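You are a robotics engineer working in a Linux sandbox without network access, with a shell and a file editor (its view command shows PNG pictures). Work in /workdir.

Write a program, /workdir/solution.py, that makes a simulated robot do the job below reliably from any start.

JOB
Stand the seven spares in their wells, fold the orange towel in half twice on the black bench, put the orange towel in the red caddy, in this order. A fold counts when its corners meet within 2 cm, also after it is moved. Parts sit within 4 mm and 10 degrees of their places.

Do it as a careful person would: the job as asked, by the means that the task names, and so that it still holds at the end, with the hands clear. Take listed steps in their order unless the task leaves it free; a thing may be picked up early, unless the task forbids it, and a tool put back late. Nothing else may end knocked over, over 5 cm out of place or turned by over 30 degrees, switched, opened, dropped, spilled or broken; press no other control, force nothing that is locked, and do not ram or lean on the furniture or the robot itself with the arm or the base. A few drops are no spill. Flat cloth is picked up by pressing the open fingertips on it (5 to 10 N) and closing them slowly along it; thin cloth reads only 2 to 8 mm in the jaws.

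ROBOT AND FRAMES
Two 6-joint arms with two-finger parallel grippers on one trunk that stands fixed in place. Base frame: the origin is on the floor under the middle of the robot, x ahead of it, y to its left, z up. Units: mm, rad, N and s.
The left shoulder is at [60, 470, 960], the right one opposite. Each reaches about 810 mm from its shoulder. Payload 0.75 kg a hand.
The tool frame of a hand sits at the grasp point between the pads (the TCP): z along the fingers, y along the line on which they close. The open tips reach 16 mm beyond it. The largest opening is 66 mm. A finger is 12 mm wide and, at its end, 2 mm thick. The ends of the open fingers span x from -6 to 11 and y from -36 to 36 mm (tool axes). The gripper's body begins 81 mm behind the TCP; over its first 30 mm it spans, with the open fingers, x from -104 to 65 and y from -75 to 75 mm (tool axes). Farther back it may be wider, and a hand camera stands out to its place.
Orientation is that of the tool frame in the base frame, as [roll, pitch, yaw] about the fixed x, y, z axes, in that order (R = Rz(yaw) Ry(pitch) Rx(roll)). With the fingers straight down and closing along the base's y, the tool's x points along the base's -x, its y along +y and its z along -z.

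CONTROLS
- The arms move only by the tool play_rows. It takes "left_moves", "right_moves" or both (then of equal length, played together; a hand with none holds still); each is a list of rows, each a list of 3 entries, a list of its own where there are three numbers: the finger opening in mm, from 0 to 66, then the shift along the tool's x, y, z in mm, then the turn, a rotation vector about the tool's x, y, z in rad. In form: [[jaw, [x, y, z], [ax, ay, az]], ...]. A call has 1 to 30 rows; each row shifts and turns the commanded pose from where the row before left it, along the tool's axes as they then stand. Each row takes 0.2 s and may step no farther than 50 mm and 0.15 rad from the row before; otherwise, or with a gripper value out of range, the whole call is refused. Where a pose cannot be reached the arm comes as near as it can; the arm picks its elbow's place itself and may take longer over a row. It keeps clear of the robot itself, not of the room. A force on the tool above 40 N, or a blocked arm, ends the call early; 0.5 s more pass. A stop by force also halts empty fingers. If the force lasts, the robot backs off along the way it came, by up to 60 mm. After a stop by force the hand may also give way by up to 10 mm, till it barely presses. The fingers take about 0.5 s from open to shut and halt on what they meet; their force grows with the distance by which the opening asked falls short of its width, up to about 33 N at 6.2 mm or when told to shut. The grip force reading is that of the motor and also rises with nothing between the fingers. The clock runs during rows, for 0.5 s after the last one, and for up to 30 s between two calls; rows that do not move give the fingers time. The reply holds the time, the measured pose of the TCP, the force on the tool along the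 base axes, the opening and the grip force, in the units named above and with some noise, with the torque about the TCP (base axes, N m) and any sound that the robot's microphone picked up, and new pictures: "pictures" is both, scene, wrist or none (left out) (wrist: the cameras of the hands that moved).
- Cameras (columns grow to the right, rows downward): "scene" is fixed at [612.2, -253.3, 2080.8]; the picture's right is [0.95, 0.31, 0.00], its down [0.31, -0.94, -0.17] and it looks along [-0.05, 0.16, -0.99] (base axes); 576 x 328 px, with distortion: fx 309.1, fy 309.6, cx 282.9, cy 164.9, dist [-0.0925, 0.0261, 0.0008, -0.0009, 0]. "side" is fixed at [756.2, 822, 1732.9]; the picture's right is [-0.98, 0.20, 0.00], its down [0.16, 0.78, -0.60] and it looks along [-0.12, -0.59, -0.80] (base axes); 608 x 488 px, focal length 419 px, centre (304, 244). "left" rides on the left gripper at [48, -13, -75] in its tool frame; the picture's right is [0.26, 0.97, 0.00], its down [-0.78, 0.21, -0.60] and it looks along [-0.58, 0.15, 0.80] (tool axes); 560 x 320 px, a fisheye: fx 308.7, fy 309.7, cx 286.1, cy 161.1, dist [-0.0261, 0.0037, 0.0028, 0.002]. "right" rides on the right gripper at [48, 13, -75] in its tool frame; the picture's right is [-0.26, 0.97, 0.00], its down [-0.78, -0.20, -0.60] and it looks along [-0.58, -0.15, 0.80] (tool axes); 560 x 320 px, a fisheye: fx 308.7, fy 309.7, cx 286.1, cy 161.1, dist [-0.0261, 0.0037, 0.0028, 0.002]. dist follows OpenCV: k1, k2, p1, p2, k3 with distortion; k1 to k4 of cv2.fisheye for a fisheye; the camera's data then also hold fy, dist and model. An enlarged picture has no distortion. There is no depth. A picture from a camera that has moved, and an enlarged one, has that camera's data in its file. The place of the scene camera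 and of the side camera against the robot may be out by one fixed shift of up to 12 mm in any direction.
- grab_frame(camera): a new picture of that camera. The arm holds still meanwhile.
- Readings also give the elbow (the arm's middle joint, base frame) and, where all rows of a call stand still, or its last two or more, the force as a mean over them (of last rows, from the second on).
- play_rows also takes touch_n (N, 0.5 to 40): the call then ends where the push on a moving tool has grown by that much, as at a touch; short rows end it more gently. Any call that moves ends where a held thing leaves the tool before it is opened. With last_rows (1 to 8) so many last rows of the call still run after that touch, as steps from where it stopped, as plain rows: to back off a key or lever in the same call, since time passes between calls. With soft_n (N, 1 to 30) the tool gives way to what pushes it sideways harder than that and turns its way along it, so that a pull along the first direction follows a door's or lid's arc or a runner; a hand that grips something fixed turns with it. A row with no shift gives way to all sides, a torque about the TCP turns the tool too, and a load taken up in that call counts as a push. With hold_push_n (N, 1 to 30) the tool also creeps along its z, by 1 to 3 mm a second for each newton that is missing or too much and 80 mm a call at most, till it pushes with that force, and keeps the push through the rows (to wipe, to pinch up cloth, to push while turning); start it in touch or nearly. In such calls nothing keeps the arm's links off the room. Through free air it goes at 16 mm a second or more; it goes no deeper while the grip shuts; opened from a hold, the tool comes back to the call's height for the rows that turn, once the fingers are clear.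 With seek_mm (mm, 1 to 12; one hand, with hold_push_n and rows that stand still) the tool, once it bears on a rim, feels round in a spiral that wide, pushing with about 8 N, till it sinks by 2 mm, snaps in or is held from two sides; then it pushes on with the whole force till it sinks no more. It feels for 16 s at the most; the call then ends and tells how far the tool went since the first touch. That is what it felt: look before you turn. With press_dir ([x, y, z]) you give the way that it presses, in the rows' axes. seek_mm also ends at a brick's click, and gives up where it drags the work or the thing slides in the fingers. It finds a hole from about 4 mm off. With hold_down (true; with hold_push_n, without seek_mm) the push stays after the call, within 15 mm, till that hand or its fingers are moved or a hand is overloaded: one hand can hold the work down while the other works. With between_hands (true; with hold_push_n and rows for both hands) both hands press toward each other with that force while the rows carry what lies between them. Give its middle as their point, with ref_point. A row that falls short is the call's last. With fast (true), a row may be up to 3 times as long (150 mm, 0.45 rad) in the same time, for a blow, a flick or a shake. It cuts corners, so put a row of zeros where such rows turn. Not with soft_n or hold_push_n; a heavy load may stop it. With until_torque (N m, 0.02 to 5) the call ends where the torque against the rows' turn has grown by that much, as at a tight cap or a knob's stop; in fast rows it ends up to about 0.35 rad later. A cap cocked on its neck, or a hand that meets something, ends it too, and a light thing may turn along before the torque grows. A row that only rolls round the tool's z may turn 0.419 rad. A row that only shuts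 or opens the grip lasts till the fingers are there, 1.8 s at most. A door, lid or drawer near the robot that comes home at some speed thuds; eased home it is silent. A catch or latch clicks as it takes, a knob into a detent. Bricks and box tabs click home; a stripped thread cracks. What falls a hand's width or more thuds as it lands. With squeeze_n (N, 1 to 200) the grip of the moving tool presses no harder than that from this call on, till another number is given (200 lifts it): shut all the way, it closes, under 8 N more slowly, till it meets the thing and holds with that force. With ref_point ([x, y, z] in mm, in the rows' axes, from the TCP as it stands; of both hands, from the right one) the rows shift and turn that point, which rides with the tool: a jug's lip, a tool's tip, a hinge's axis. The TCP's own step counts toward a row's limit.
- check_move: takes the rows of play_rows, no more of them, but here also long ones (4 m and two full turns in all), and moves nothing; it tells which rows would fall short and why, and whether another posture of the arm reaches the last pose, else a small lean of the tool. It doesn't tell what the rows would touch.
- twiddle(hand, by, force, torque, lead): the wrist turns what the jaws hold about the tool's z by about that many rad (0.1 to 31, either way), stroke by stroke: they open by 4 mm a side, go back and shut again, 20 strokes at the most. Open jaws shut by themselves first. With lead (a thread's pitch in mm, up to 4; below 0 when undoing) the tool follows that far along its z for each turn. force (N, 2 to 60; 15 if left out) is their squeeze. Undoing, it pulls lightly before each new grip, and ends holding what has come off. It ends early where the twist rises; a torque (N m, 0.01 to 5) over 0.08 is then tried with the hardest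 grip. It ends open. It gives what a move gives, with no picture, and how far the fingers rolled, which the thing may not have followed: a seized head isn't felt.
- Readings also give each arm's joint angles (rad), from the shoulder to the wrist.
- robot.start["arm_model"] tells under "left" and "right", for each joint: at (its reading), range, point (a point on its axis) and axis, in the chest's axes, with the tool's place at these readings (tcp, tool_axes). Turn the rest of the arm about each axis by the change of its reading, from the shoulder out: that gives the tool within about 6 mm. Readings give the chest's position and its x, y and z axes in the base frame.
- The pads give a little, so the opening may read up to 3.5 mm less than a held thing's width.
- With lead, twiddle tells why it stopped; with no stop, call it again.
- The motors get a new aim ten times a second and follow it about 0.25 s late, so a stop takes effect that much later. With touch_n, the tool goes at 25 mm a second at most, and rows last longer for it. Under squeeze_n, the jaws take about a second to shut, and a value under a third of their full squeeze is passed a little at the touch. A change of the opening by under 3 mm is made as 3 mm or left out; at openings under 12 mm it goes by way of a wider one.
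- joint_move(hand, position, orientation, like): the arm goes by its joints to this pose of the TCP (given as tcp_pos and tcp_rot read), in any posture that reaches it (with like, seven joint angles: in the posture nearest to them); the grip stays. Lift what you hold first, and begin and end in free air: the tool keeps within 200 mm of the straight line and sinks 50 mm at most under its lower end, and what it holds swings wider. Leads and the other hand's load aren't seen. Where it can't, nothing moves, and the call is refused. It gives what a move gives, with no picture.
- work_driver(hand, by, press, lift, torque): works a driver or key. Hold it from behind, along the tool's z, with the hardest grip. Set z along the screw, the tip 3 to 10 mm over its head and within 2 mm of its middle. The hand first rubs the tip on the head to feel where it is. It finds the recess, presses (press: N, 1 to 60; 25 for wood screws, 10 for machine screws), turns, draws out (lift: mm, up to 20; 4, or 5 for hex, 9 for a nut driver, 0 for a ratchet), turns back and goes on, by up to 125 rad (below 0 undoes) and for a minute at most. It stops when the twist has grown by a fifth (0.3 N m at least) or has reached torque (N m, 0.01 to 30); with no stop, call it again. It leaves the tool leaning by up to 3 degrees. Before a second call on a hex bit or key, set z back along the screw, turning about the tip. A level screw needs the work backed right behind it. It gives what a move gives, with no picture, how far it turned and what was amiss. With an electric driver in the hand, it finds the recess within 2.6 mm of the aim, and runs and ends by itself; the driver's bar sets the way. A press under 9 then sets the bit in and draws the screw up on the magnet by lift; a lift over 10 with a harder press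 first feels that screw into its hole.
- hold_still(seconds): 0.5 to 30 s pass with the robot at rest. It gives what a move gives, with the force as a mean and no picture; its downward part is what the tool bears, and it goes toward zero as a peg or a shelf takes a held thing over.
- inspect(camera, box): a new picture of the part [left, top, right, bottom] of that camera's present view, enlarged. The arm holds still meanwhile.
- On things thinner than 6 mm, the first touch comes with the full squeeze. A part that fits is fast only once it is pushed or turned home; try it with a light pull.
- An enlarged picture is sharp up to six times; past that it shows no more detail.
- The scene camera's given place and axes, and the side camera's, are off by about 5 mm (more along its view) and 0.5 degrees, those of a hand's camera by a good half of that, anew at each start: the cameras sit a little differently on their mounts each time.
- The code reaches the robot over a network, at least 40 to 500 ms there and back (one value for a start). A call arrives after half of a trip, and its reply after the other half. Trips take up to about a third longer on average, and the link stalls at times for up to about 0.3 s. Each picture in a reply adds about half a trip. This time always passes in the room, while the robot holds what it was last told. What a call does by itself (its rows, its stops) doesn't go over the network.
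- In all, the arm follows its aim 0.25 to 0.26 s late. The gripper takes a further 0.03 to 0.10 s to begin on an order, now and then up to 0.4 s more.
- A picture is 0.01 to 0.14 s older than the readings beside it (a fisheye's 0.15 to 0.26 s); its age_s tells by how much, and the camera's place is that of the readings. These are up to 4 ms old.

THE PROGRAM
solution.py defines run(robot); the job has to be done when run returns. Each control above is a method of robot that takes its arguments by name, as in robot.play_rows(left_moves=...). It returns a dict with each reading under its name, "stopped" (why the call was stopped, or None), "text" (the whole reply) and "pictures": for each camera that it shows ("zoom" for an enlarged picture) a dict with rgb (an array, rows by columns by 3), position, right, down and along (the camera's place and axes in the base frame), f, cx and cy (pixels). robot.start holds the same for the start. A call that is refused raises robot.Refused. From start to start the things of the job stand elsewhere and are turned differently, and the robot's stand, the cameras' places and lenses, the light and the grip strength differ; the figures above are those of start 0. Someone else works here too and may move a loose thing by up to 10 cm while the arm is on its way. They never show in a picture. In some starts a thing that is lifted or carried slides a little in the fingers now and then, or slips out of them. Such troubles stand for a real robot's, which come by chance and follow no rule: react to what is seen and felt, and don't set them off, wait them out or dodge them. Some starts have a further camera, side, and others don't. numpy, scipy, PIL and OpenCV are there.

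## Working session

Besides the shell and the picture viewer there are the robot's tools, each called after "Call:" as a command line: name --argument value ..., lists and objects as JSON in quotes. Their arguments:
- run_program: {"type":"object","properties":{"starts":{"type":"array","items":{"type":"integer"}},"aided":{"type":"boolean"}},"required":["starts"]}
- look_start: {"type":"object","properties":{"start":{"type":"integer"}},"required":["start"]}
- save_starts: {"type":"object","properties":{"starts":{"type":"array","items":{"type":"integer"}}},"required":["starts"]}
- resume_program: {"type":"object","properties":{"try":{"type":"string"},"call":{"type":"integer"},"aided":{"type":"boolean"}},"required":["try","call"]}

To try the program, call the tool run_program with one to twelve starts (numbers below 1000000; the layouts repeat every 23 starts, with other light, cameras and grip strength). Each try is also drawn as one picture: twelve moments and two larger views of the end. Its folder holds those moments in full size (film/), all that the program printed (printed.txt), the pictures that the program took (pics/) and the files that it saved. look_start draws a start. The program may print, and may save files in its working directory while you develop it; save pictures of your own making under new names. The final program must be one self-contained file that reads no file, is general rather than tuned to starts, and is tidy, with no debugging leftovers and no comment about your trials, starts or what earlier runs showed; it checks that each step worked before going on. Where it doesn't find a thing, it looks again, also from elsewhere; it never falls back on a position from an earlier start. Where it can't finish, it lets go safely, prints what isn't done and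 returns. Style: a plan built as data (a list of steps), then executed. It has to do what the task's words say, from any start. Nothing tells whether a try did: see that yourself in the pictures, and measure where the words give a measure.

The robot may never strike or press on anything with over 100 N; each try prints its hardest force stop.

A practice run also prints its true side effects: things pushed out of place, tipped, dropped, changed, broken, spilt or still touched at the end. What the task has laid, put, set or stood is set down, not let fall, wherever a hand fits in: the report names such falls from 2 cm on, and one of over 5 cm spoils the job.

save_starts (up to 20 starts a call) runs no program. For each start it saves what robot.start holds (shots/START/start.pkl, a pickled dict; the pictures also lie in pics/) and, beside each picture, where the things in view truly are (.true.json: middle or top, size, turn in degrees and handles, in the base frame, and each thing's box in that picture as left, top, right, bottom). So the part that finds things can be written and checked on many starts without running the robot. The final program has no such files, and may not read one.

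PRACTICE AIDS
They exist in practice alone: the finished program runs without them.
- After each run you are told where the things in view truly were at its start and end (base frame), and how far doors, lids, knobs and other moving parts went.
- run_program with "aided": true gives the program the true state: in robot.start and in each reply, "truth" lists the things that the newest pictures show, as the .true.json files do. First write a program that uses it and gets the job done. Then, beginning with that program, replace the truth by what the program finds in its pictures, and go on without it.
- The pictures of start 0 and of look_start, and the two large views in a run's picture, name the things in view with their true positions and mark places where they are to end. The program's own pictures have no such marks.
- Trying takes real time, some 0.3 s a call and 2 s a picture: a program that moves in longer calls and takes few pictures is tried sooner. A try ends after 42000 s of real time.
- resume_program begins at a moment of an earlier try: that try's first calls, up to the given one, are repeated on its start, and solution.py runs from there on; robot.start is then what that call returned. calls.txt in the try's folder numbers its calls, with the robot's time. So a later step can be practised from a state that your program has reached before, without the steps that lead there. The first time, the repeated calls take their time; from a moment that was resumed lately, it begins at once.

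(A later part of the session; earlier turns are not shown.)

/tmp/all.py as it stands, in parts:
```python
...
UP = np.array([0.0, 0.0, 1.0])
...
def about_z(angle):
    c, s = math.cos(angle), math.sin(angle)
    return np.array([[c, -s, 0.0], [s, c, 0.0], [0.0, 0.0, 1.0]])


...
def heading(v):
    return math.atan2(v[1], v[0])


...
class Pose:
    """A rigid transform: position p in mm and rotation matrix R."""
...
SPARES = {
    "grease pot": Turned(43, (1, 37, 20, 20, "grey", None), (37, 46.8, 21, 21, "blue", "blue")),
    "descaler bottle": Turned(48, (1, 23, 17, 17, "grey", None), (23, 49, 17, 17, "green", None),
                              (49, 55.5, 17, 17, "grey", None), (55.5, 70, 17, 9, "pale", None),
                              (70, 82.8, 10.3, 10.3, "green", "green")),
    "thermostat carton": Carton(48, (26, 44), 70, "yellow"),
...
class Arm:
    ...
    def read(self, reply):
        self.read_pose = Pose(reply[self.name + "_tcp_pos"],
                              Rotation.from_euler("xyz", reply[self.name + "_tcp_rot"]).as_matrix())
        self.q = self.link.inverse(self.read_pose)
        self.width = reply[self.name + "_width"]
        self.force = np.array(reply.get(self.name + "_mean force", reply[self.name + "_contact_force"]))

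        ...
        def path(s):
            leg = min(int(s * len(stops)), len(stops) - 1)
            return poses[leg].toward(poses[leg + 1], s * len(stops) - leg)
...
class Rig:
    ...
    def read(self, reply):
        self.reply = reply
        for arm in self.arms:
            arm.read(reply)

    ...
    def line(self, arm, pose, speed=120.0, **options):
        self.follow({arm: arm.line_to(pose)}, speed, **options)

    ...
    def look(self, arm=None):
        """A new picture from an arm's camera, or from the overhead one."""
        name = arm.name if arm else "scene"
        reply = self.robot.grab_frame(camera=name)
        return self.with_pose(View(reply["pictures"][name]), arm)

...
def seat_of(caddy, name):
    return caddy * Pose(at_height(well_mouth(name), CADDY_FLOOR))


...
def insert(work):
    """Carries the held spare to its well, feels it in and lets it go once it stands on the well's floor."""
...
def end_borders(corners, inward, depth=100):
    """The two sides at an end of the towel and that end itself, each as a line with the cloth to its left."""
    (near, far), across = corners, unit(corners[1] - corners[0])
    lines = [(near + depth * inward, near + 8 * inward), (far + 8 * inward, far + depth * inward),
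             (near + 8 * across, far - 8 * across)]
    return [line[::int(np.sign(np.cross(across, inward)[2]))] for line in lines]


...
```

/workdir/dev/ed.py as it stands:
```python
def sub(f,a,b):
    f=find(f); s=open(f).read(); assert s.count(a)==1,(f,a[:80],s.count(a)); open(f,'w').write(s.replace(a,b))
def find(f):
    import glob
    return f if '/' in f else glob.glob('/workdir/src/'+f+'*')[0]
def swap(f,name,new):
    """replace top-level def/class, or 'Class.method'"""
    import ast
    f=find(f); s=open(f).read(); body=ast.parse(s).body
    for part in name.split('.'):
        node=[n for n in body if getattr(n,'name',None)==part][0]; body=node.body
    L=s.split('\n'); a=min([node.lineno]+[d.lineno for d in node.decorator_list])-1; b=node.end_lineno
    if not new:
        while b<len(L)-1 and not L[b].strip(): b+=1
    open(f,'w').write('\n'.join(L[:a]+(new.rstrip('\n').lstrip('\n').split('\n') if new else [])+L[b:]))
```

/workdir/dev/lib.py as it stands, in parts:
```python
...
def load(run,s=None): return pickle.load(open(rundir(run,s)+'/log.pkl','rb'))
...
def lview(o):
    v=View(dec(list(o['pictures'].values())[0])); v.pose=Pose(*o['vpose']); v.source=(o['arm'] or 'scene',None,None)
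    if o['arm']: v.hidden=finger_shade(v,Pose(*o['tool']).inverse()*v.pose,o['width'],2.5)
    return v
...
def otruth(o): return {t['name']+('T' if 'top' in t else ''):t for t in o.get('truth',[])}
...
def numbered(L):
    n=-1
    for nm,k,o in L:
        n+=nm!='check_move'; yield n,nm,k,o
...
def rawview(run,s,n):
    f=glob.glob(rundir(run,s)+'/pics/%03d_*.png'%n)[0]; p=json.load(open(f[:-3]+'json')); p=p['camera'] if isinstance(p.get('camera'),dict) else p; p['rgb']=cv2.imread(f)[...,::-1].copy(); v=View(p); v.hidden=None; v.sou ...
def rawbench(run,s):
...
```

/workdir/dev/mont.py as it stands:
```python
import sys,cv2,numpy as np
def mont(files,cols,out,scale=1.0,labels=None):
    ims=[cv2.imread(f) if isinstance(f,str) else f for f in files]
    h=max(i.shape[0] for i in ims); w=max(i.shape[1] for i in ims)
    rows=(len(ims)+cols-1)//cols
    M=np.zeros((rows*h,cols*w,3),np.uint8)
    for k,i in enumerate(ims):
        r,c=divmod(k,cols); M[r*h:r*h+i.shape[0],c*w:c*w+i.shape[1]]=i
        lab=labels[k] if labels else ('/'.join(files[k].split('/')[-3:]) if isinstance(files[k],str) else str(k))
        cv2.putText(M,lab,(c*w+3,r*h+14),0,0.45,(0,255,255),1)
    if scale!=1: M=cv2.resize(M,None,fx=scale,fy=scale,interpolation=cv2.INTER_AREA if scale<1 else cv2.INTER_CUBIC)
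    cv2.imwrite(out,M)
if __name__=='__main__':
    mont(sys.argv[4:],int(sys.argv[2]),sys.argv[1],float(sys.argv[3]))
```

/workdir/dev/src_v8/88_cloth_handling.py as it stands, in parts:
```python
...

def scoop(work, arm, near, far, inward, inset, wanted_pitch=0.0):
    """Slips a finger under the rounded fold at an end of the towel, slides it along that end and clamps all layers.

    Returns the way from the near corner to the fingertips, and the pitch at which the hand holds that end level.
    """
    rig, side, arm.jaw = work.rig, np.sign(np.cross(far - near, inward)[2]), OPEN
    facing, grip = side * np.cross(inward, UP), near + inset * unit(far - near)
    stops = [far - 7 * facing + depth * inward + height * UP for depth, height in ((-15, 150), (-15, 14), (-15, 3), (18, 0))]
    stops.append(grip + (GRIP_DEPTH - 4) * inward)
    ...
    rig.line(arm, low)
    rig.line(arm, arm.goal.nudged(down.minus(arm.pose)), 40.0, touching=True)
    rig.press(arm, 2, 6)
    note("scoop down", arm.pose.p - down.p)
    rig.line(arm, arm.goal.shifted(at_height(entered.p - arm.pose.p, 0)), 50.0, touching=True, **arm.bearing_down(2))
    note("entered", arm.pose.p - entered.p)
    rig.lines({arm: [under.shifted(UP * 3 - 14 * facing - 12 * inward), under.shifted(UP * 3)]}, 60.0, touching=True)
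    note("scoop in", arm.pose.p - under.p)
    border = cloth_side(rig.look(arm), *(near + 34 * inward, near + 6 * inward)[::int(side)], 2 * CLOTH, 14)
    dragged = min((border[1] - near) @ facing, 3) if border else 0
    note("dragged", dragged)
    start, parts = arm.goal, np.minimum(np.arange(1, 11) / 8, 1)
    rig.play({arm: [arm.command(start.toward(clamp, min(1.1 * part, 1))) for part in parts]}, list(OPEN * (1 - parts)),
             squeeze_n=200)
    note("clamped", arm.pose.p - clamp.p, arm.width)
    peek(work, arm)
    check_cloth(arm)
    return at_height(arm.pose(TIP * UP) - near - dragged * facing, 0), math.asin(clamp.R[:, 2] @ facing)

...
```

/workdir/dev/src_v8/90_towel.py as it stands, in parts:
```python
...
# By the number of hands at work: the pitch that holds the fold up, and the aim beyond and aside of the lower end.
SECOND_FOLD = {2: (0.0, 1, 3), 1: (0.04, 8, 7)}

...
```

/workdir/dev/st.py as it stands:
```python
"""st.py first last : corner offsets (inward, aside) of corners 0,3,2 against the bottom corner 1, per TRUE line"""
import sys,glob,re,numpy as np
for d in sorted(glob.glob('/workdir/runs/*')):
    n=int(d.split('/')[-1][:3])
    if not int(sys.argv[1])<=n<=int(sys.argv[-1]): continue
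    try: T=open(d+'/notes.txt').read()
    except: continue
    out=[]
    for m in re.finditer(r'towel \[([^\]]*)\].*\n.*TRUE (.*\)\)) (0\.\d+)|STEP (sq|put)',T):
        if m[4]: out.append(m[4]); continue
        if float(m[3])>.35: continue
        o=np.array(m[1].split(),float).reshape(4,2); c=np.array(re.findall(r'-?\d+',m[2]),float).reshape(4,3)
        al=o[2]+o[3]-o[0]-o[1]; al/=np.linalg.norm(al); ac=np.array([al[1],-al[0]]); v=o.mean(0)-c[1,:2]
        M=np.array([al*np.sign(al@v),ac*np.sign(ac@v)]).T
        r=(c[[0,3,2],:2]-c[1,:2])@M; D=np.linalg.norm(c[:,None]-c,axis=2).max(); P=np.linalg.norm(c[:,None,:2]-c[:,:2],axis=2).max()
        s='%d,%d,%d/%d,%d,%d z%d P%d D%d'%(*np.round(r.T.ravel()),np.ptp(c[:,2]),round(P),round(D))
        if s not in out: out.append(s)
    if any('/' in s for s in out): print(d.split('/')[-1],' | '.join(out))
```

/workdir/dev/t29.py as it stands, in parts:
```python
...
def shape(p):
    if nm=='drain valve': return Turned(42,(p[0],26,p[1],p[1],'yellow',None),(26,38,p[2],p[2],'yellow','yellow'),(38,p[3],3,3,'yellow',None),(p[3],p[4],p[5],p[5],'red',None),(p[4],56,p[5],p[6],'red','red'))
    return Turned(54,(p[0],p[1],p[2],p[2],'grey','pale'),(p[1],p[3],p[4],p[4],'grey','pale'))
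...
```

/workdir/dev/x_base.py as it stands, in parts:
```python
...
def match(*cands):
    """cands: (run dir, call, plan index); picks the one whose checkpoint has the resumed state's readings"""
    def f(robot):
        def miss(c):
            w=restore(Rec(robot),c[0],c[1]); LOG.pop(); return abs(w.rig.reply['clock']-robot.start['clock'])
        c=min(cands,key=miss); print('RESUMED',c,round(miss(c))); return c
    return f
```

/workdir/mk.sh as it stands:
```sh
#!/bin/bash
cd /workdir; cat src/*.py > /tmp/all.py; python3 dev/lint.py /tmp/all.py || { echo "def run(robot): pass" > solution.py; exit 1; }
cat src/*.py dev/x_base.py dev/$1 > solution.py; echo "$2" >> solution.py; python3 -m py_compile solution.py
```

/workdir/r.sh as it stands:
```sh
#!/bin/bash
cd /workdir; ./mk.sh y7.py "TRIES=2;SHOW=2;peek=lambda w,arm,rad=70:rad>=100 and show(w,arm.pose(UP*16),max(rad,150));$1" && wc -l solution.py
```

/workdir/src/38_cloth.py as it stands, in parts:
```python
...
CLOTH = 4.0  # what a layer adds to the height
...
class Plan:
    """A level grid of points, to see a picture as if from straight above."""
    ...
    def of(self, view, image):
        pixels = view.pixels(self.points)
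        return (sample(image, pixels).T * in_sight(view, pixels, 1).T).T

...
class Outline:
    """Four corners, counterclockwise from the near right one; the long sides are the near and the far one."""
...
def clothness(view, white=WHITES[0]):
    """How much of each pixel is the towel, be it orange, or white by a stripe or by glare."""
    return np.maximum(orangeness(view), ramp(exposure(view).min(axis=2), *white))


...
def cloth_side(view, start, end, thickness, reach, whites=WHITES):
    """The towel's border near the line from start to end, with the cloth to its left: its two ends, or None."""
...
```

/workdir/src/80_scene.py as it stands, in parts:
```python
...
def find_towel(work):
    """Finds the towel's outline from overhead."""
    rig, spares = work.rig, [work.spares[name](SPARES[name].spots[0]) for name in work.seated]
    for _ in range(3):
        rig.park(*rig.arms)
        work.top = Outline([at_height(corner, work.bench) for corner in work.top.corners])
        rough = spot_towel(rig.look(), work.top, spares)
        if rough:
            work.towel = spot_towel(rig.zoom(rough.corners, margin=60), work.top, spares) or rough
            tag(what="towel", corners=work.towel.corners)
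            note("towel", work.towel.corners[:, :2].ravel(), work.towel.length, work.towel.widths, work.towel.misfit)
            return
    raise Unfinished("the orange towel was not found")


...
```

View /workdir/view/a.png

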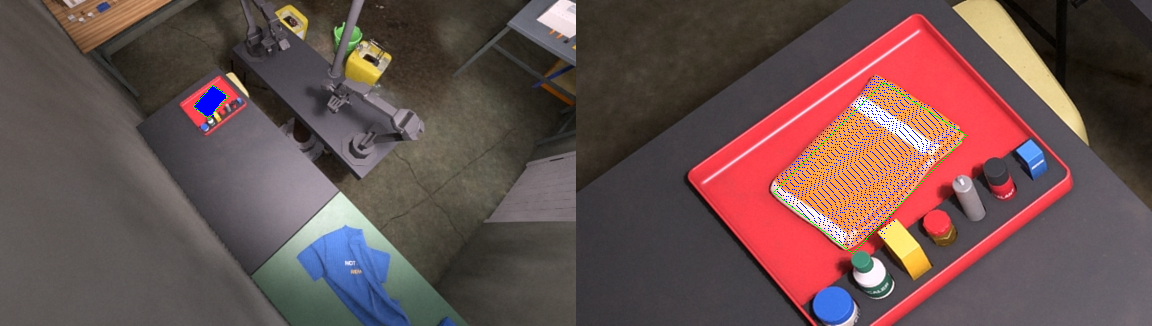

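```bash
cd /workdir; python3 - <<'E'
import sys; sys.path.insert(0,'dev')
from ed import *
sub('80','[work.spares[name](SPARES[name].spots[0]) for name in work.seated]','[seat_of(work.caddy, name)(SPARES[name].spots[0]) for name in work.seated]')
E
python3 dev/st.py 150 172; for r in 171_start334 172_start335; do grep -E "dragged|clamped|laid|scoop in|end |TRUE" runs/$r/notes.txt | cut -c1-170; echo; done
```

```text
150_start44 -9,-10,-8/-6,-2,9 z16 P15 D18
154_start44 3,4,-1/-4,8,4 z20 P12 D23
155_start44 -3,3,0/-6,-7,-1 z18 P7 D19
156_start1079 0,-9,-11/-7,-9,2 z16 P14 D19 | sq | put | 11,-2,-4/-18,-19,-5 z13 P21 D22 | sq
156_start259 -3,-4,2/-5,-5,-2 z20 P7 D20 | sq | put | -6,-9,-2/0,-1,3 z20 P9 D20 | sq
156_start262 -1,0,6/-7,-8,-4 z18 P8 D19 | sq | put | -4,-3,3/-1,0,5 z19 P9 D20 | sq
156_start264 0,-3,8/-7,-10,-11 z17 P13 D22 | sq | 3,2,9/-7,-10,-13 z16 P16 D22 | put | 1,-1,6/-2,-3,-4 z17 P7 D18 | sq
156_start265 -1,-4,3/-4,-7,-7 z18 P9 D19 | sq | put | -3,-10,3/0,0,0 z18 P13 D18 | sq
156_start282 -1,1,12/-5,-2,-2 z24 P13 D27 | sq | 0,1,8/-5,-2,-2 z23 P8 D24 | put | -1,-4,3/-1,0,-1 z19 P7 D19 | sq
156_start287 5,-22,-3/-9,-6,-9 z18 P27 D27 | sq | 5,-20,-2/-9,-5,-9 z18 P25 D25 | 4,-20,-4/-8,-4,-9 z16 P24 D24 | 4,-7,-4/-8,-3,-8 z21 P12 D23 | put | 3,-21,-7/-1,-2,-3 z17 P24 D25 | sq
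156_start320 -1,1,2/-1,1,7 z19 P9 D19 | sq | put | 19,-3,-5/26,4,8 z22 P32 D38 | sq
157_start320 put | -1,1,2/-1,1,7 z19 P9 D19 | 11,-4,-2/15,3,6 z29 P18 D34 | sq
158_start287 -1,-9,7/-6,-3,-1 z18 P16 D19 | sq | 0,-9,6/-4,-1,-1 z21 P15 D22 | put | -1,-9,5/-1,5,7 z18 P14 D20 | sq
159_start1079 put | 0,-9,-11/-7,-9,2 z16 P14 D19 | 10,-5,-7/-16,-14,-3 z16 P21 D23 | sq
160_start320 put | -1,1,2/-1,1,7 z19 P9 D19 | 27,-1,-3/-4,5,8 z18 P33 D35
161_start1079 put | 0,-9,-11/-7,-9,2 z16 P14 D19 | 10,-5,-6/-12,-13,-3 z17 P18 D23
162_start320 put | -1,1,2/-1,1,7 z19 P9 D19 | 14,-5,-4/10,6,9 z33 P19 D38
163_start1079 put | 0,-9,-11/-7,-9,2 z16 P14 D19 | 8,-6,-7/-16,-14,-1 z15 P21 D23
164_start320 put | -1,1,2/-1,1,7 z19 P9 D19 | 6,5,1/-16,-2,6 z18 P22 D25
165_start1079 put | 0,-9,-11/-7,-9,2 z16 P14 D19 | 11,-5,-8/-18,-13,0 z14 P26 D28
168_start324 0,1,10/-14,-16,-17 z16 P19 D25 | sq | put | 2,1,8/-9,-10,-9 z18 P12 D22 | sq
168_start325 1,1,11/-5,-6,-5 z19 P12 D23 | sq | put | -1,-2,11/0,0,3 z20 P13 D23 | sq
168_start326 0,0,8/-5,-7,-7 z18 P11 D21 | sq | put | 0,-2,8/-2,-1,2 z18 P10 D20 | sq
168_start327 -4,1,5/-3,-3,2 z21 P11 D22 | sq | -1,1,4/-3,-3,2 z21 P8 D22 | put | -1,1,3/-1,0,8 z20 P10 D22 | sq
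168_start328 0,-4,10/-6,-7,-9 z17 P14 D21 | sq | 4,3,10/-5,-6,-10 z17 P14 D22 | put | -1,-4,5/0,0,-2 z17 P9 D18 | sq
168_start329 -2,1,9/-4,0,4 z18 P13 D20 | sq | put | -3,1,9/-4,0,4 z18 P13 D20 | -3,-2,6/-6,0,3 z19 P13 D20 | sq
168_start330 1,-10,7/-5,-4,0 z17 P17 D18 | sq | 3,-8,8/-5,-4,-1 z20 P16 D22 | put | 0,-10,7/-1,0,3 z19 P17 D20 | sq
168_start331 -3,-5,3/-11,-13,-4 z19 P14 D20 | sq | put | -2,-5,7/-4,-4,2 z19 P14 D20 | sq
168_start332 -2,1,7/-3,-9,-6 z19 P9 D21 | sq | put | -6,-4,1/1,-3,0 z20 P7 D20 | sq
168_start333 -3,0,5/-5,-7,-4 z17 P7 D18 | sq | put | -2,-1,4/0,-1,3 z18 P6 D19 | sq
168_start334 -5,-3,3/-10,-13,-11 z18 P13 D21 | sq | put | -5,-2,3/-3,-9,-12 z13 P12 D18
168_start335 1,-4,9/-6,-7,-6 z19 P13 D22 | sq | 6,5,12/-5,-6,-8 z18 P14 D23 | 29,30,25/-8,-8,-9 z29 P31 D39 | 28,28,24/-8,-8,-10 z29 P29 D39 | put | 31,34,19/-1,1,-9 z18 P34 D36 | sq
169_start334 0,1,11/-10,-8,-9 z18 P15 D23
170_start335 -1,-4,6/-5,-8,-11 z17 P13 D21
171_start334 -4,4,8/-10,-26,-23 z13 P26 D27 | sq | put | 2,2,3/-6,-18,-16 z11 P18 D20 | sq
172_start335 -1,-3,3/-5,-6,-2 z19 P7 D19 | sq | put | -3,-6,0/6,6,10 z18 P10 D21 | sq
[568] TRUE ((319 -180 6) (328 -172 1) (378 219 1) (363 215 7)) 0.49 gaps (12 16 394 397 403 389)
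[570] end left [367.  223.9 499.9 195.1] [ 7.6  2.2 17.5 -8.7]
[576] scoop in [-0.1  1.7  1.1]
[577] dragged 0
[578] clamped [-2.3  3.1 -6.6] 4.90
[580] end scene [337.   17.9 460.5   4. ] [  6.   -0.8  -4.8 -12.3]
[582] laid 32.97 47.97 [ 3.1 -0.1  3. ] 4.90
[588] TRUE ((336 18 6) (346 20 1) (325 32 14) (321 28 7)) 0.27 gaps (10 6 24 18 18 26)
[590] TRUE ((336 18 6) (346 20 1) (325 32 14) (321 28 7)) 0.27 gaps (10 6 24 18 18 26)
[593] TRUE ((336 18 6) (346 20 1) (325 32 14) (321 28 7)) 0.27 gaps (10 6 24 18 18 26)
[595] end right [324.8  21.4 469.9  -2.6] [ 1.9  0.5  6.  -5.6]
[601] scoop in [-1.  -0.7  0.8]
[602] dragged 3
[603] clamped [-0.7 -2.6 -5.1] 8.80
[614] TRUE ((297 -398 10) (295 -404 6) (298 -388 17) (297 -386 10)) 0.25 gaps (6 2 16 12 10 18)
[616] TRUE ((297 -398 10) (295 -404 6) (298 -388 17) (297 -386 10)) 0.25 gaps (6 2 16 12 10 18)

[642] TRUE ((347 -133 6) (351 -130 1) (324 267 1) (318 264 5)) 0.50 gaps (5 7 398 398 401 395)
[644] end left [318.5 267.4 457.5 274. ] [ 9.7  1.1 28.4  2.2]
[650] scoop in [-1.9  0.3  2.8]
[651] dragged -0.79
[652] clamped [-4.5  2.7 -3.8] 4.70
[654] end scene [318.6  36.3 447.9  34.3] [ -4.9   4.5  -7.8 -15.4]
[656] laid 29.92 47.37 [ 1.1 -0.8  2.5] 4.70
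[662] TRUE ((318 39 6) (323 40 0) (321 43 19) (317 37 13)) 0.27 gaps (5 7 4 2 5 7)
[664] TRUE ((318 39 6) (323 40 0) (321 43 19) (317 37 13)) 0.27 gaps (5 7 4 2 5 7)
[667] TRUE ((318 39 6) (323 40 0) (321 43 19) (317 37 13)) 0.27 gaps (5 7 4 2 5 7)
[669] end right [319.9  40.1 450.7  38.8] [3.4 4.8 0.6 2.1]
[675] scoop in [-1.7  0.1  0.2]
[676] dragged -3.68
[677] clamped [-0.7  1.7 -1.2] 9.00
[687] TRUE ((403 -304 10) (405 -297 5) (407 -307 23) (400 -304 18)) 0.26 gaps (7 8 10 3 5 9)
[689] TRUE ((403 -304 10) (405 -297 5) (407 -307 23) (400 -304 18)) 0.26 gaps (7 8 10 3 5 9)
```

```bash
cd /workdir; ls runs/171_start334/pics/*.png | xargs -n1 basename | tr '\n' ' '; echo; for s in 337 339; do ls runs/173_start$s/pics/*.png | tail -42 | xargs -n1 basename | tr '\n' ' '; echo; done; cat dev/t111.py | head -40
```

```text
623_zoom.png 624_scene.png 625_zoom.png 627_left.png 634_left.png 637_zoom.png 644_scene.png 645_zoom.png 646_scene.png 647_zoom.png 648_zoom.png 649_scene.png 650_zoom.png 652_right.png 659_right.png 671_scene.png 672_zoom.png 673_scene.png 674_zoom.png 676_right.png 678_right.png 680_right.png 684_right.png 688_right.png 690_right.png 692_right.png 
604_scene.png 605_zoom.png 616_scene.png 617_zoom.png 619_left.png 622_right.png 632_left.png 633_right.png 641_scene.png 642_zoom.png 643_scene.png 644_zoom.png 653_scene.png 654_zoom.png 655_scene.png 656_zoom.png 658_left.png 665_left.png 668_zoom.png 675_scene.png 676_zoom.png 677_scene.png 678_zoom.png 680_right.png 686_scene.png 687_zoom.png 688_zoom.png 689_scene.png 690_zoom.png 692_right.png 699_right.png 709_scene.png 710_zoom.png 711_scene.png 712_zoom.png 714_right.png 716_right.png 718_right.png 722_right.png 726_right.png 728_right.png 730_right.png 
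581_right.png 594_left.png 595_right.png 602_scene.png 603_zoom.png 613_scene.png 614_zoom.png 616_left.png 619_right.png 630_left.png 631_right.png 639_scene.png 640_zoom.png 641_scene.png 642_zoom.png 653_scene.png 654_zoom.png 655_scene.png 656_zoom.png 658_left.png 665_left.png 668_zoom.png 675_scene.png 676_zoom.png 677_scene.png 678_zoom.png 679_zoom.png 680_scene.png 681_zoom.png 683_right.png 690_right.png 700_scene.png 701_zoom.png 702_scene.png 703_zoom.png 705_right.png 707_right.png 709_right.png 713_right.png 717_right.png 719_right.png 721_right.png 
from lib import *
ims=[];lab=[]
for d in sorted(glob.glob('/workdir/runs/*')):
    n=int(d.split('/')[-1][:3])
    if not int(sys.argv[1])<=n<=int(sys.argv[-1]): continue
    try: T=open(d+'/notes.txt').read()
    except: continue
    m=re.search(r'dragged (\S+)\n(?:.*\n){1,12}?\[\d+\] laid (\S+) (\S+).*\n(?:.*\n){0,3}?\[(\d+)\] towel',T)
    if not m or not os.path.exists(d+'/log.pkl'): continue
    base=int(re.match(r'\[(\d+)',T)[1]) if 'STEP find the red' not in T else 0
    for k,nm,kw,o in numbered(pickle.load(open(d+'/log.pkl','rb'))):
        if k+base==int(m[4]) and o['pictures']:
            v=lview(o); c=o['corners']; O=Outline(c); P=Plan(Pose(O.middle+UP*12,about_z(heading(O.along))),(125,90),1.25)
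            ims.append(np.ascontiguousarray(P.of(v,v.rgb)[...,::-1]).astype(np.uint8)); lab.append('%s i%.0f d%.0f'%(d.split('/')[-1].replace('_start','/'),float(m[3]),float(m[1])))
print(len(ims)); mont(ims[-48:],8,'/workdir/view/a.png',labels=lab[-48:])
```

```bash
cd /workdir; cat > dev/pm.py <<'E'
"""pm.py cols width run:pic,pic,... : montage of saved pictures"""
import sys,glob,cv2,numpy as np
cols,W=int(sys.argv[1]),int(sys.argv[2]); H=W*4//7; ims=[]
for a in sys.argv[3:]:
    r,ps=a.split(':'); d=glob.glob('/workdir/runs/%s_start%s'%tuple(r.split('/')))[0]
    for p in ps.split(','):
        im=cv2.imread(glob.glob(d+'/pics/%03d_*.png'%int(p))[0]); s=min(W/im.shape[1],H/im.shape[0]); im=cv2.resize(im,None,fx=s,fy=s,interpolation=cv2.INTER_AREA)
        o=np.zeros((H,W,3),np.uint8); o[:im.shape[0],:im.shape[1]]=im[:H,:W]; cv2.putText(o,r+':'+p,(3,12),0,.4,(0,255,0)); ims.append(o)
while len(ims)%cols: ims.append(0*ims[0])
cv2.imwrite('/workdir/view/a.png',np.vstack([np.hstack(ims[i:i+cols]) for i in range(0,len(ims),cols)]))
E
python3 dev/pm.py 4 400 171/334:627,634,637,645 173/337:658,665,668,676 173/339:658,665,668,676
```

```text
(no output)
```

View /workdir/view/a.png

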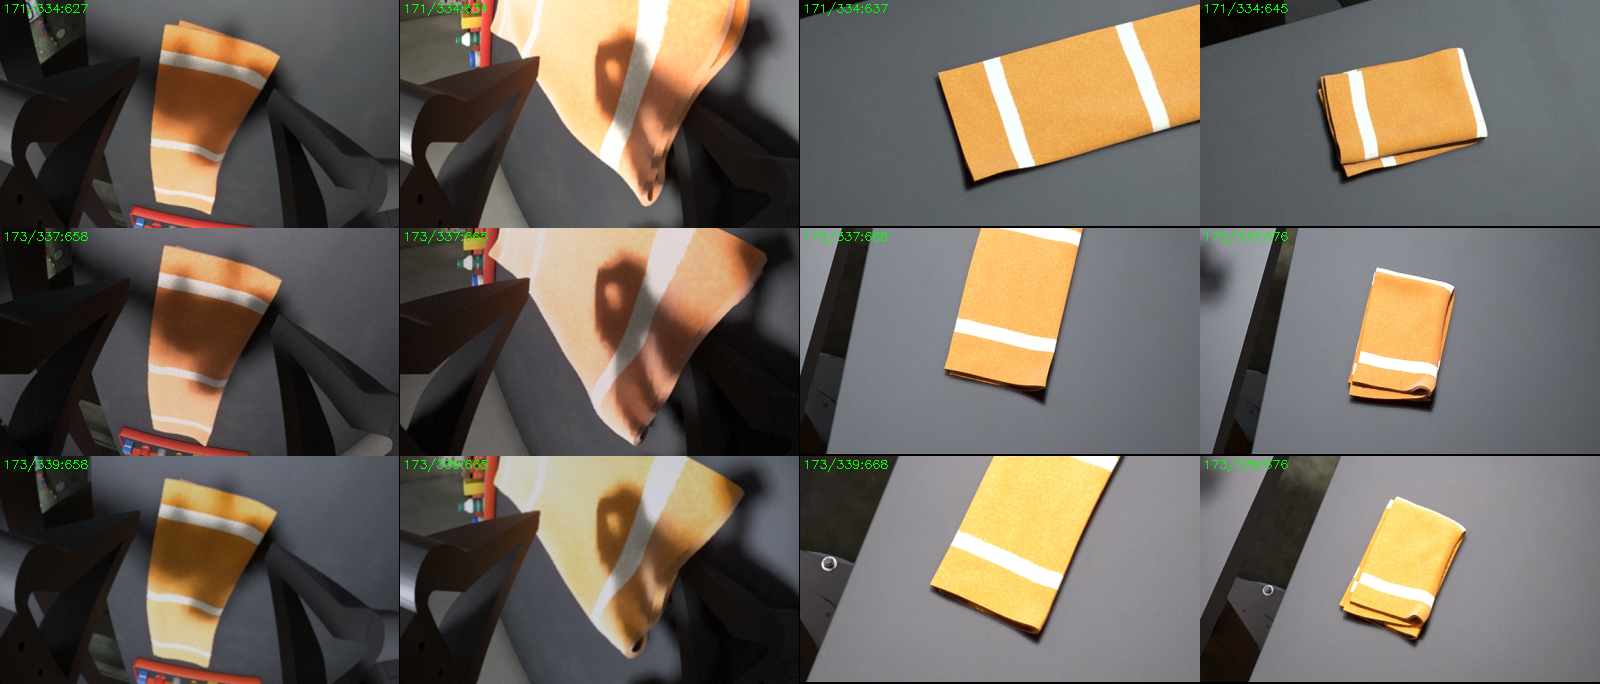

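```bash
cd /workdir; cat dev/lib.py | head -60; grep -h "dragged" runs/1[5-7]*/notes.txt | awk '{print $3}' | tr '\n' ' '
```

```text
import glob,pickle,json,sys,os
sys.path.insert(0,'/workdir/dev')
for _f in sorted(glob.glob('/workdir/src/*.py')): exec(compile(open(_f).read(),_f,'exec'))
from mont import mont
np.set_printoptions(precision=2,suppress=True,linewidth=170)
def dec(p):
    p=dict(p)
    if p['rgb'].ndim<3: p['rgb']=cv2.imdecode(p['rgb'],1)[...,::-1]
    return p
def rundir(run,s=None): return glob.glob(f'/workdir/runs/{int(run):03d}_'+('*' if s is None else f'start{s}'))[0]
def load(run,s=None): return pickle.load(open(rundir(run,s)+'/log.pkl','rb'))
def wr(n,rgb): cv2.imwrite('/workdir/view/'+n,np.ascontiguousarray(rgb[...,::-1]) if rgb.ndim==3 else rgb)
def rpose(d,h): return Pose(d[h+'_tcp_pos'],Rotation.from_euler('xyz',d[h+'_tcp_rot']).as_matrix())
def truths(L):
    T={}
    for n,k,o in L[:6]:
        for t in o.get('truth',[]): T.setdefault(t['name']+('T' if 'top' in t else ''),t)
    return T
def tcaddy(T):
    c=T['red caddyT']; return Pose(c['top'],about_z(np.radians(c['yaw']+90)))*Pose([0,36,-4])
def draw(v,P,col=(0,255,0),im=None,sc=1):
    if im is None: im=cv2.resize(v.rgb[...,::-1],None,fx=sc,fy=sc,interpolation=cv2.INTER_CUBIC)
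    for p in v.pixels(P):
        q=np.round((p+.5)*sc-.5).astype(int)
        if 0<=q[0]<im.shape[1] and 0<=q[1]<im.shape[0]: im[q[1]:q[1]+1+(sc<2),q[0]:q[0]+1+(sc<2)]=col
    return im
def note(*a): print(*a)
TN={'grease pot':'grease pot','descaler bottle':'small descaler bottle','thermostat carton':'yellow thermostat carton','drain valve':'drain valve','anode rod':'anode rod','sealant stick':'sealant stick','lamp carton':'blue lamp carton'}
def tspare(T,n):
    t=T[TN[n]]; return Pose(t['centre'][:2]+[t['foot_top_z'][0]],about_z(np.radians(t['yaw']+90)))
def lview(o):
    v=View(dec(list(o['pictures'].values())[0])); v.pose=Pose(*o['vpose']); v.source=(o['arm'] or 'scene',None,None)
    if o['arm']: v.hidden=finger_shade(v,Pose(*o['tool']).inverse()*v.pose,o['width'],2.5)
    return v
def shot(s):
    T={}
    for c in('scene','side','left','right'):
        f=f'/workdir/shots/{s}/pics/000_{c}.true.json'
        if os.path.exists(f):
            for t in json.load(open(f))['things']: T.setdefault(t['name']+('T' if 'top' in t else ''),t)
    return pickle.load(open(f'/workdir/shots/{s}/start.pkl','rb')),T
D26=[23,25,26,28,30,31,33,35,36,38]
def otruth(o): return {t['name']+('T' if 'top' in t else ''):t for t in o.get('truth',[])}
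def gauge(L):
    """true frame -> program's frame, by the caddy"""
    C=[o for n,k,o in L if 'caddy' in o][0]['caddy']; T=truths(L); t=tcaddy(T); return Pose(C[0]-t.p)
def starts(run): return sorted(int(d.split('start')[-1]) for d in glob.glob(f'/workdir/runs/{int(run):03d}_*'))
def numbered(L):
    n=-1
    for nm,k,o in L:
        n+=nm!='check_move'; yield n,nm,k,o
def crop(v,P,size=160,im=None,pad=50):
    px=v.pixels(P); w=int(min(np.ptp(px,axis=0).max()+pad,400))
    return cv2.resize(cv2.getRectSubPix(v.rgb[...,::-1].copy() if im is None else im,(w,w),tuple(map(float,np.clip((px.max(0)+px.min(0))/2,0,v.size-1)))),(size,size),interpolation=cv2.INTER_AREA)
def mosaics(L):
    grp=[]
    for n,nm,k,o in numbered(L+[('end',{},{})]):
        if nm=='inspect' and k['camera']=='scene' and o.get('what') in(None,'tile') and o.get('bench'): grp.append(o)
        elif grp:
            T={}
0 0 0 1.10 3 -2.32 3 -0.71 3 -2.51 3 2.02 3 0.60 0.51 -5.14 3 0 -2.58 3 2.29 0 3 2.94 -0.92 0.28 0.98 -0.42 0.44 -6.61 0.29 3 3 -3.00 3 -5.41 0 -6.50 0.95 -2.78 3 -4.07 3 -1.92 3 -3.67 3 -3.60 3 -0.17 -2.62 1.99 3 -4.30 3 0.67 3 1.28 1.61 0.67 -0.83 -6.08 0 -14.12 1.06 0 3 -0.79 -3.68 
```

```bash
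cd /workdir/dev; cat > t121.py <<'E'
from lib import *
note=lambda *a:0
rows=[]
for d in sorted(glob.glob('/workdir/runs/*')):
    n=int(d.split('/')[-1][:3])
    if not int(sys.argv[1])<=n<=int(sys.argv[-1]): continue
    try: T=open(d+'/notes.txt').read()
    except: continue
    m=re.search(r'\[(\d+)\] end (?:left|right) \[([^\]]*)\].*\n(?:.*\n){1,5}?\[(\d+)\] dragged (\S+)\n(?:.*\n){1,12}?\[(\d+)\] end scene.*\n(?:.*\n){0,8}?\[\d+\] laid (\S+) (\S+).*\n(?:.*\n){0,3}?\[(\d+)\] towel',T)
    if not m or not os.path.exists(d+'/log.pkl'): continue
    base=int(re.match(r'\[(\d+)',T)[1]) if 'STEP find the red' not in T else 0
    O={k+base:o for k,nm,kw,o in numbered(pickle.load(open(d+'/log.pkl','rb'))) if nm!='check_move'}
    a,b,h,e=(O[int(m[i])] for i in(1,3,5,8))
    tc=lambda o:np.array(otruth(o)['orange towel']['own_corners'],float)
    try: A,B,H,E=map(tc,(a,b,h,e))
    except KeyError: continue
    near,far=a['corners']; ol=Outline(e['corners']); ac,al=ol.across,ol.along
    v=lview(b); new=[]
    for off,reach in((0,14),(-10,24)):
        bd=cloth_side(v,near-34*al+off*ac,near-6*al+off*ac,2*CLOTH,reach) if 0 else cloth_side(v,near-6*al+off*ac,near-34*al+off*ac,2*CLOTH,reach)
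        new.append([(p-near)@ac for p in bd] if bd else [np.nan]*2)
    print(d.split('/')[-1].ljust(14),'first',((A[2]-A[3])@ac).round(),'true drag',((B-A)[2:]@ac).round(),'seen',m[4],np.round(new).ravel(),'inset',m[7],'res',((E[[0,3,2]]-E[1])@ac).round(),'low moved',((E-H)[:2]@ac).round(), 'mid %.0f'%((E[2:].mean(0)-E[:2].mean(0))@ac), 'min %.0f'%((E[2:]@ac).min()-(E[:2]@ac).min()))
E
python3 t121.py 100 172
```

```text
Traceback (most recent call last):
  File "/workdir/dev/t121.py", line 17, in <module>
    near,far=a['corners']; ol=Outline(e['corners']); ac,al=ol.across,ol.along
             ~^^^^^^^^^^^
KeyError: 'corners'
```

```bash
cd /workdir/dev; sed -i "s/    try: A,B,H,E=map(tc,(a,b,h,e))/    try: A,B,H,E=map(tc,(a,b,h,e)); a['corners'],e['corners']/" t121.py; python3 t121.py 100 172
```

```text
111_start274   first 11.0 true drag [-6. -1.] seen -1.36 [13.  5. 13.  5.] inset 42.22 res [-13.  -1.  -2.] low moved [0. 0.] mid 5 min 11
112_start274   first 11.0 true drag [-6. -6.] seen 3 [ 6. 10.  6. 10.] inset 37.89 res [-15. -27. -22.] low moved [-1. -0.] mid -17 min -12
113_start1056  first 0.0 true drag [-3. -3.] seen 0 [nan nan nan nan] inset 38.97 res [-18. -17. -22.] low moved [-1.  0.] mid -11 min -4
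113_start136   first 7.0 true drag [-5. -1.] seen 3 [6. 9. 6. 9.] inset 36.26 res [ -6. -13.  -5.] low moved [-1.  0.] mid -6 min -8
113_start159   first 6.0 true drag [  0. -22.] seen 2.58 [-1.  5. -1.  5.] inset 36.35 res [ -9. -12. -13.] low moved [-0.  0.] mid -8 min -4
116_start136   first 7.0 true drag [-6. -1.] seen 2.38 [6. 7. 6. 7.] inset 36.40 res [ -7. -12.  -7.] low moved [-1. -0.] mid -6 min -5
117_start136   first 7.0 true drag [-4. -1.] seen 0 [nan nan nan nan] inset 46.60 res [ -5. -12. -10.] low moved [-1.  0.] mid -9 min -7
118_start136   first 7.0 true drag [-5. -1.] seen 0 [nan nan nan nan] inset 48.47 res [ -6. -13. -10.] low moved [-1.  0.] mid -9 min -7
119_start1056  first 1.0 true drag [-4. -1.] seen 0 [nan nan nan nan] inset 52.96 res [-8. -2. -5.] low moved [1. 0.] mid 1 min 4
119_start1148  first 19.0 true drag [-11.  -4.] seen 0 [nan nan nan nan] inset 55.79 res [ -7. -11.   3.] low moved [2. 1.] mid -1 min -5
119_start136   first 1.0 true drag [ 1. -4.] seen 0 [nan nan nan nan] inset 56.71 res [-17.  -3.  -8.] low moved [-1.  0.] mid 3 min 9
119_start159   first 3.0 true drag [0. 0.] seen 0 [nan nan nan nan] inset 53.57 res [-18. -10. -12.] low moved [-1.  0.] mid -2 min 6
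119_start274   first 9.0 true drag [-6. -1.] seen 0 [nan nan nan nan] inset 54.82 res [-15. -12. -12.] low moved [-1. -0.] mid -4 min 3
119_start44    first 22.0 true drag [-18. -27.] seen 0 [nan nan nan nan] inset 53.77 res [-11. -23. -19.] low moved [2. 0.] mid -15 min -12
122_start159   first 1.0 true drag [0. 0.] seen 0 [nan nan nan nan] inset 55.11 res [ -64.  -91. -108.] low moved [0. 0.] mid -67 min -44
123_start159   first 10.0 true drag [-5. -1.] seen 0 [nan nan nan nan] inset 53.72 res [-19. -18. -16.] low moved [0. 0.] mid -7 min 2
143_start322   first 5.0 true drag [-8. -1.] seen -0.00 [0. 3. 0. 3.] inset 35.10 res [ -3.  -7. -12.] low moved [-0. -0.] mid -8 min -9
147_start296   first -4.0 true drag [-1.  1.] seen -2.62 [ 2. -1.  2. -1.] inset 57.97 res [-13.  -9. -10.] low moved [-1.  1.] mid -3 min 3
149_start1079  first 13.0 true drag [-1. -2.] seen 2.25 [-0.  8.  0.  7.] inset 52.59 res [-14. -17.  -4.] low moved [-1.  0.] mid -4 min -3
150_start44    first 5.0 true drag [ 1. -1.] seen 0 [nan nan nan nan] inset 55.07 res [-6. -2.  9.] low moved [-1.  2.] mid 6 min 4
154_start44    first -7.0 true drag [1. 2.] seen 0 [nan nan nan nan] inset 54.77 res [-4.  8.  4.] low moved [0. 1.] mid 8 min 8
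155_start44    first 0.0 true drag [0. 2.] seen 0 [nan nan nan nan] inset 54.60 res [-6. -7. -1.] low moved [1. 0.] mid -1 min -1
156_start1079  first 3.0 true drag [0. 1.] seen 1.10 [3. 3. 3. 3.] inset 54.93 res [-7. -9.  2.] low moved [ 0. -1.] mid -0 min -2
156_start259   first 7.0 true drag [-4. -1.] seen -2.32 [2. 1. 2. 1.] inset 39.48 res [-5. -5. -2.] low moved [0. 0.] mid -2 min -1
156_start262   first 12.0 true drag [-11.  -2.] seen -0.71 [1. 3. 0. 2.] inset 37.44 res [-7. -8. -4.] low moved [0. 0.] mid -3 min -1
156_start264   first 10.0 true drag [-13.  -4.] seen -2.51 [-1.  1. -1.  1.] inset 39.39 res [ -7. -10. -11.] low moved [-0. -0.] mid -7 min -4
156_start265   first 8.0 true drag [-8. -1.] seen 2.02 [4. 5. 4. 5.] inset 33.16 res [-4. -7. -7.] low moved [-0.  0.] mid -5 min -3
156_start282   first 5.0 true drag [-2.  2.] seen 0.60 [5. 3. 4. 3.] inset 39.30 res [-5. -2. -2.] low moved [0. 0.] mid 0 min 3
156_start287   first 11.0 true drag [-12.  -2.] seen -5.14 [-0. -1. -0. -1.] inset 41.88 res [-9. -6. -9.] low moved [ 0. -0.] mid -3 min -0
156_start320   first 1.0 true drag [0. 1.] seen 0 [nan nan nan nan] inset 54.52 res [-1.  1.  7.] low moved [ 0. -1.] mid 5 min 3
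158_start287   first 14.0 true drag [-4.  2.] seen 0.29 [6. 4. 6. 4.] inset 36.48 res [-6. -3. -1.] low moved [-0. -0.] mid 1 min 3
168_start324   first 8.0 true drag [-8.  1.] seen -2.78 [2. 1. 2. 1.] inset 39.98 res [-14. -16. -17.] low moved [-0. -0.] mid -9 min -2
168_start325   first 6.0 true drag [-3. -2.] seen -4.07 [ 2. -0.  2. -0.] inset 40.80 res [-5. -6. -5.] low moved [-0. -0.] mid -3 min -1
168_start326   first 6.0 true drag [-7. -3.] seen -1.92 [1. 1. 1. 1.] inset 40.98 res [-5. -7. -7.] low moved [1. 0.] mid -4 min -2
168_start327   first 10.0 true drag [-7. -2.] seen -3.67 [ 2. -2.  2. -2.] inset 39.98 res [-3. -3.  2.] low moved [-0.  0.] mid 1 min 0
168_start328   first 10.0 true drag [-15.  -4.] seen -3.60 [-4. -0. -4. -0.] inset 40.12 res [-6. -7. -9.] low moved [0. 0.] mid -5 min -3
168_start329   first 10.0 true drag [-8. -1.] seen -0.17 [3. 3. 3. 3.] inset 40.12 res [-4. -0.  4.] low moved [-0. -0.] mid 4 min 4
168_start330   first 16.0 true drag [-2.  0.] seen 1.99 [7. 6. 7. 6.] inset 36.02 res [-5. -4. -0.] low moved [-0. -0.] mid 1 min 1
168_start331   first 16.0 true drag [-9. -2.] seen -4.30 [-2. -1. -2. -1.] inset 41.48 res [-11. -13.  -4.] low moved [-1. -0.] mid -3 min -2
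168_start332   first 10.0 true drag [-7. -0.] seen 0.67 [6. 4. 6. 4.] inset 34.67 res [-3. -9. -6.] low moved [0. 0.] mid -6 min -6
168_start333   first 6.0 true drag [-2.  1.] seen 1.28 [7. 5. 7. 5.] inset 33.71 res [-5. -7. -4.] low moved [-0. -0.] mid -3 min -2
168_start334   first 14.0 true drag [-7. -2.] seen 0.67 [5. 6. 5. 6.] inset 36.71 res [-10. -13. -11.] low moved [ 0. -0.] mid -7 min -2
168_start335   first 6.0 true drag [-6. -4.] seen -6.08 [-1. -2. -1. -2.] inset 42.93 res [-6. -7. -6.] low moved [ 0. -0.] mid -4 min -1
169_start334   first 14.0 true drag [-29. -17.] seen -14.12 [-10. -16. -10. -16.] inset 51.91 res [-10.  -8.  -9.] low moved [1. 0.] mid -4 min 1
170_start335   first 6.0 true drag [-2.  2.] seen 1.06 [9. 5. 9. 5.] inset 33.87 res [ -5.  -8. -11.] low moved [-0. -0.] mid -7 min -6
171_start334   first 14.0 true drag [-32. -21.] seen 0 [nan nan nan nan] inset 47.97 res [-10. -26. -23.] low moved [-0. -0.] mid -20 min -16
172_start335   first 6.0 true drag [-2.  2.] seen -0.79 [5. 2. 4. 2.] inset 47.37 res [-5. -6. -2.] low moved [0. 0.] mid -1 min -1
```

```bash
cd /workdir/dev; cat >> t121.py <<'E'
    P=Plan(Pose(near+UP*8,about_z(heading(ac))),(60,60),0.5); ims=globals().setdefault('ims',[])
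    for im in (P.of(v,v.rgb)[...,::-1],np.dstack([P.of(v,clothness(v))*255]*3)):
        im=np.ascontiguousarray(im).astype(np.uint8); cv2.line(im,(120,52),(120,108),(0,255,0)); ims.append(im)
mont(ims[-24:],6,'/workdir/view/a.png')
E
python3 t121.py 168 172 >/dev/null
```

```text
(no output)
```

View /workdir/view/a.png

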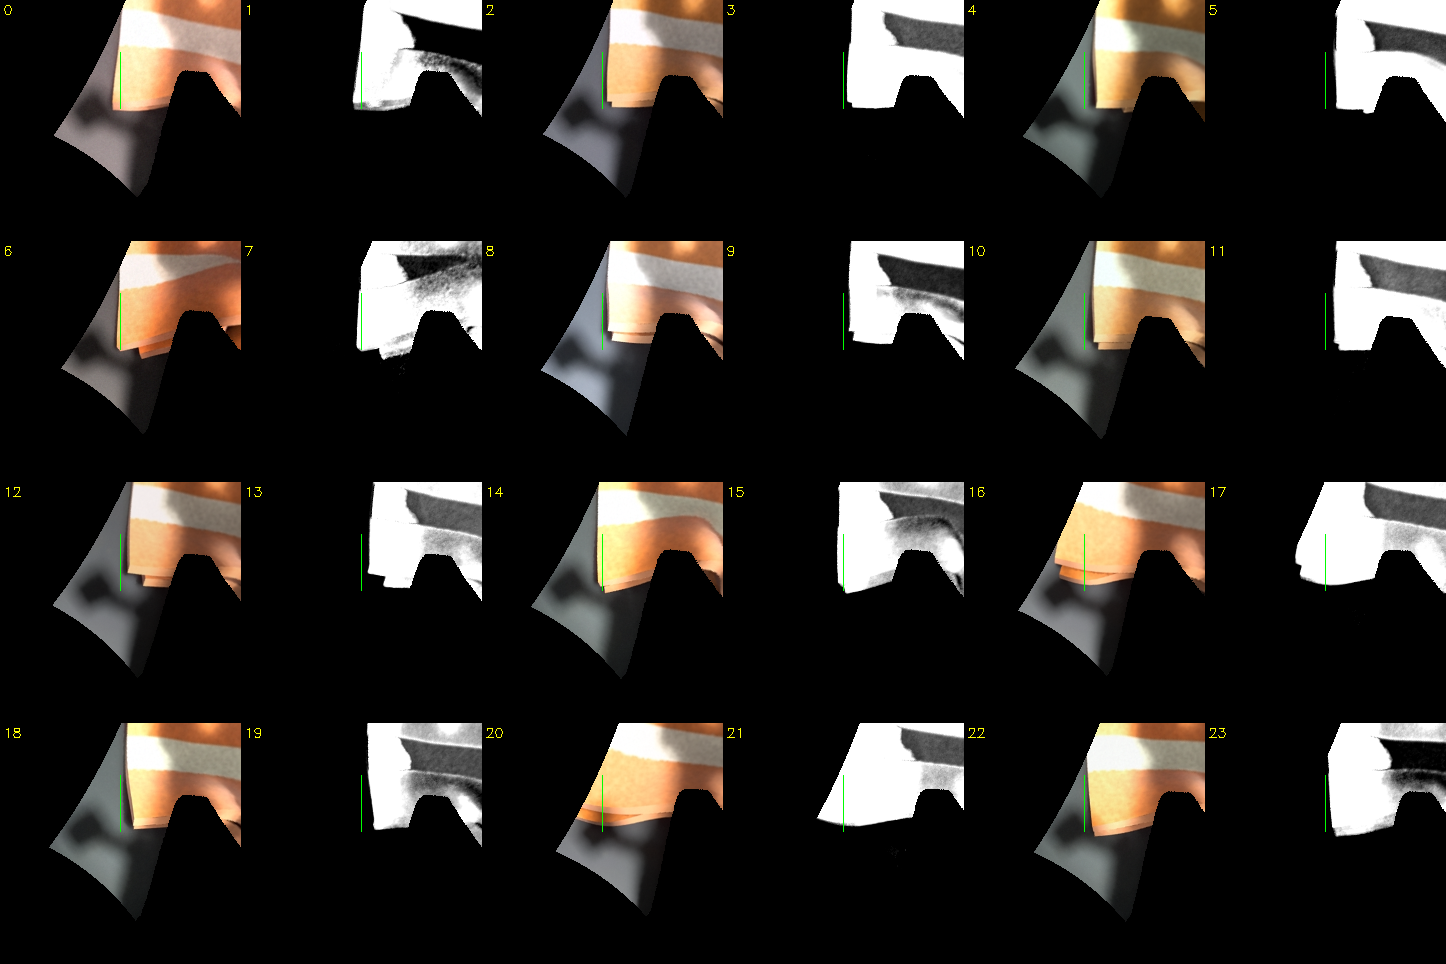

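```bash
cd /workdir; python3 - <<'E'
import sys; sys.path.insert(0,'dev')
from ed import *
sub('88','''    border = cloth_side(rig.look(arm), *(near + 34 * inward, near + 6 * inward)[::int(side)], 2 * CLOTH, 14)
    dragged = min((border[1] - near) @ facing, 3) if border else 0
''','''    dragged = corner_shift(rig.look(arm), near, inward, facing)
''')
sub('88','''def scoop(''','''def corner_shift(view, corner, inward, facing):
    """How far a finger has dragged the towel's near corner along facing; cloth up to the picture's rim tells of a long way."""
    border = cloth_side(view, *end_borders((corner, corner + facing), inward, 34)[0], 2 * CLOTH, 14)
    if border:
        return min((border[1] - corner) @ facing, 3)
    return -16 * Plan(Pose(corner + 14 * inward - 4 * facing + 2 * CLOTH * UP), (2, 2), 1).of(view, clothness(view)).mean()


def scoop(''')
sub('90','{2: (0.0, 1, 3),','{2: (0.0, 1, -3),')
E
cd dev; python3 - <<'E'
from lib import *
for inward in (np.array([0,-1.,0]),np.array([0,1.,0])):
    near=np.zeros(3); far=np.array([130.,0,0]); side=np.sign(np.cross(far-near,inward)[2]); facing=side*np.cross(inward,UP)
    print((near+34*inward,near+6*inward)[::int(side)], end_borders((near,near+facing),inward,34)[0])
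E
cd ..; ./r.sh "TRIES=10;show=lambda *a:0;peek=lambda *a:0"
```

```text
(array([ 0., -6.,  0.]), array([  0., -34.,   0.])) (array([ 0., -8.,  0.]), array([  0., -34.,   0.]))
(array([ 0., 34.,  0.]), array([0., 6., 0.])) (array([ 0., 34.,  0.]), array([0., 8., 0.]))
3071 solution.py
```

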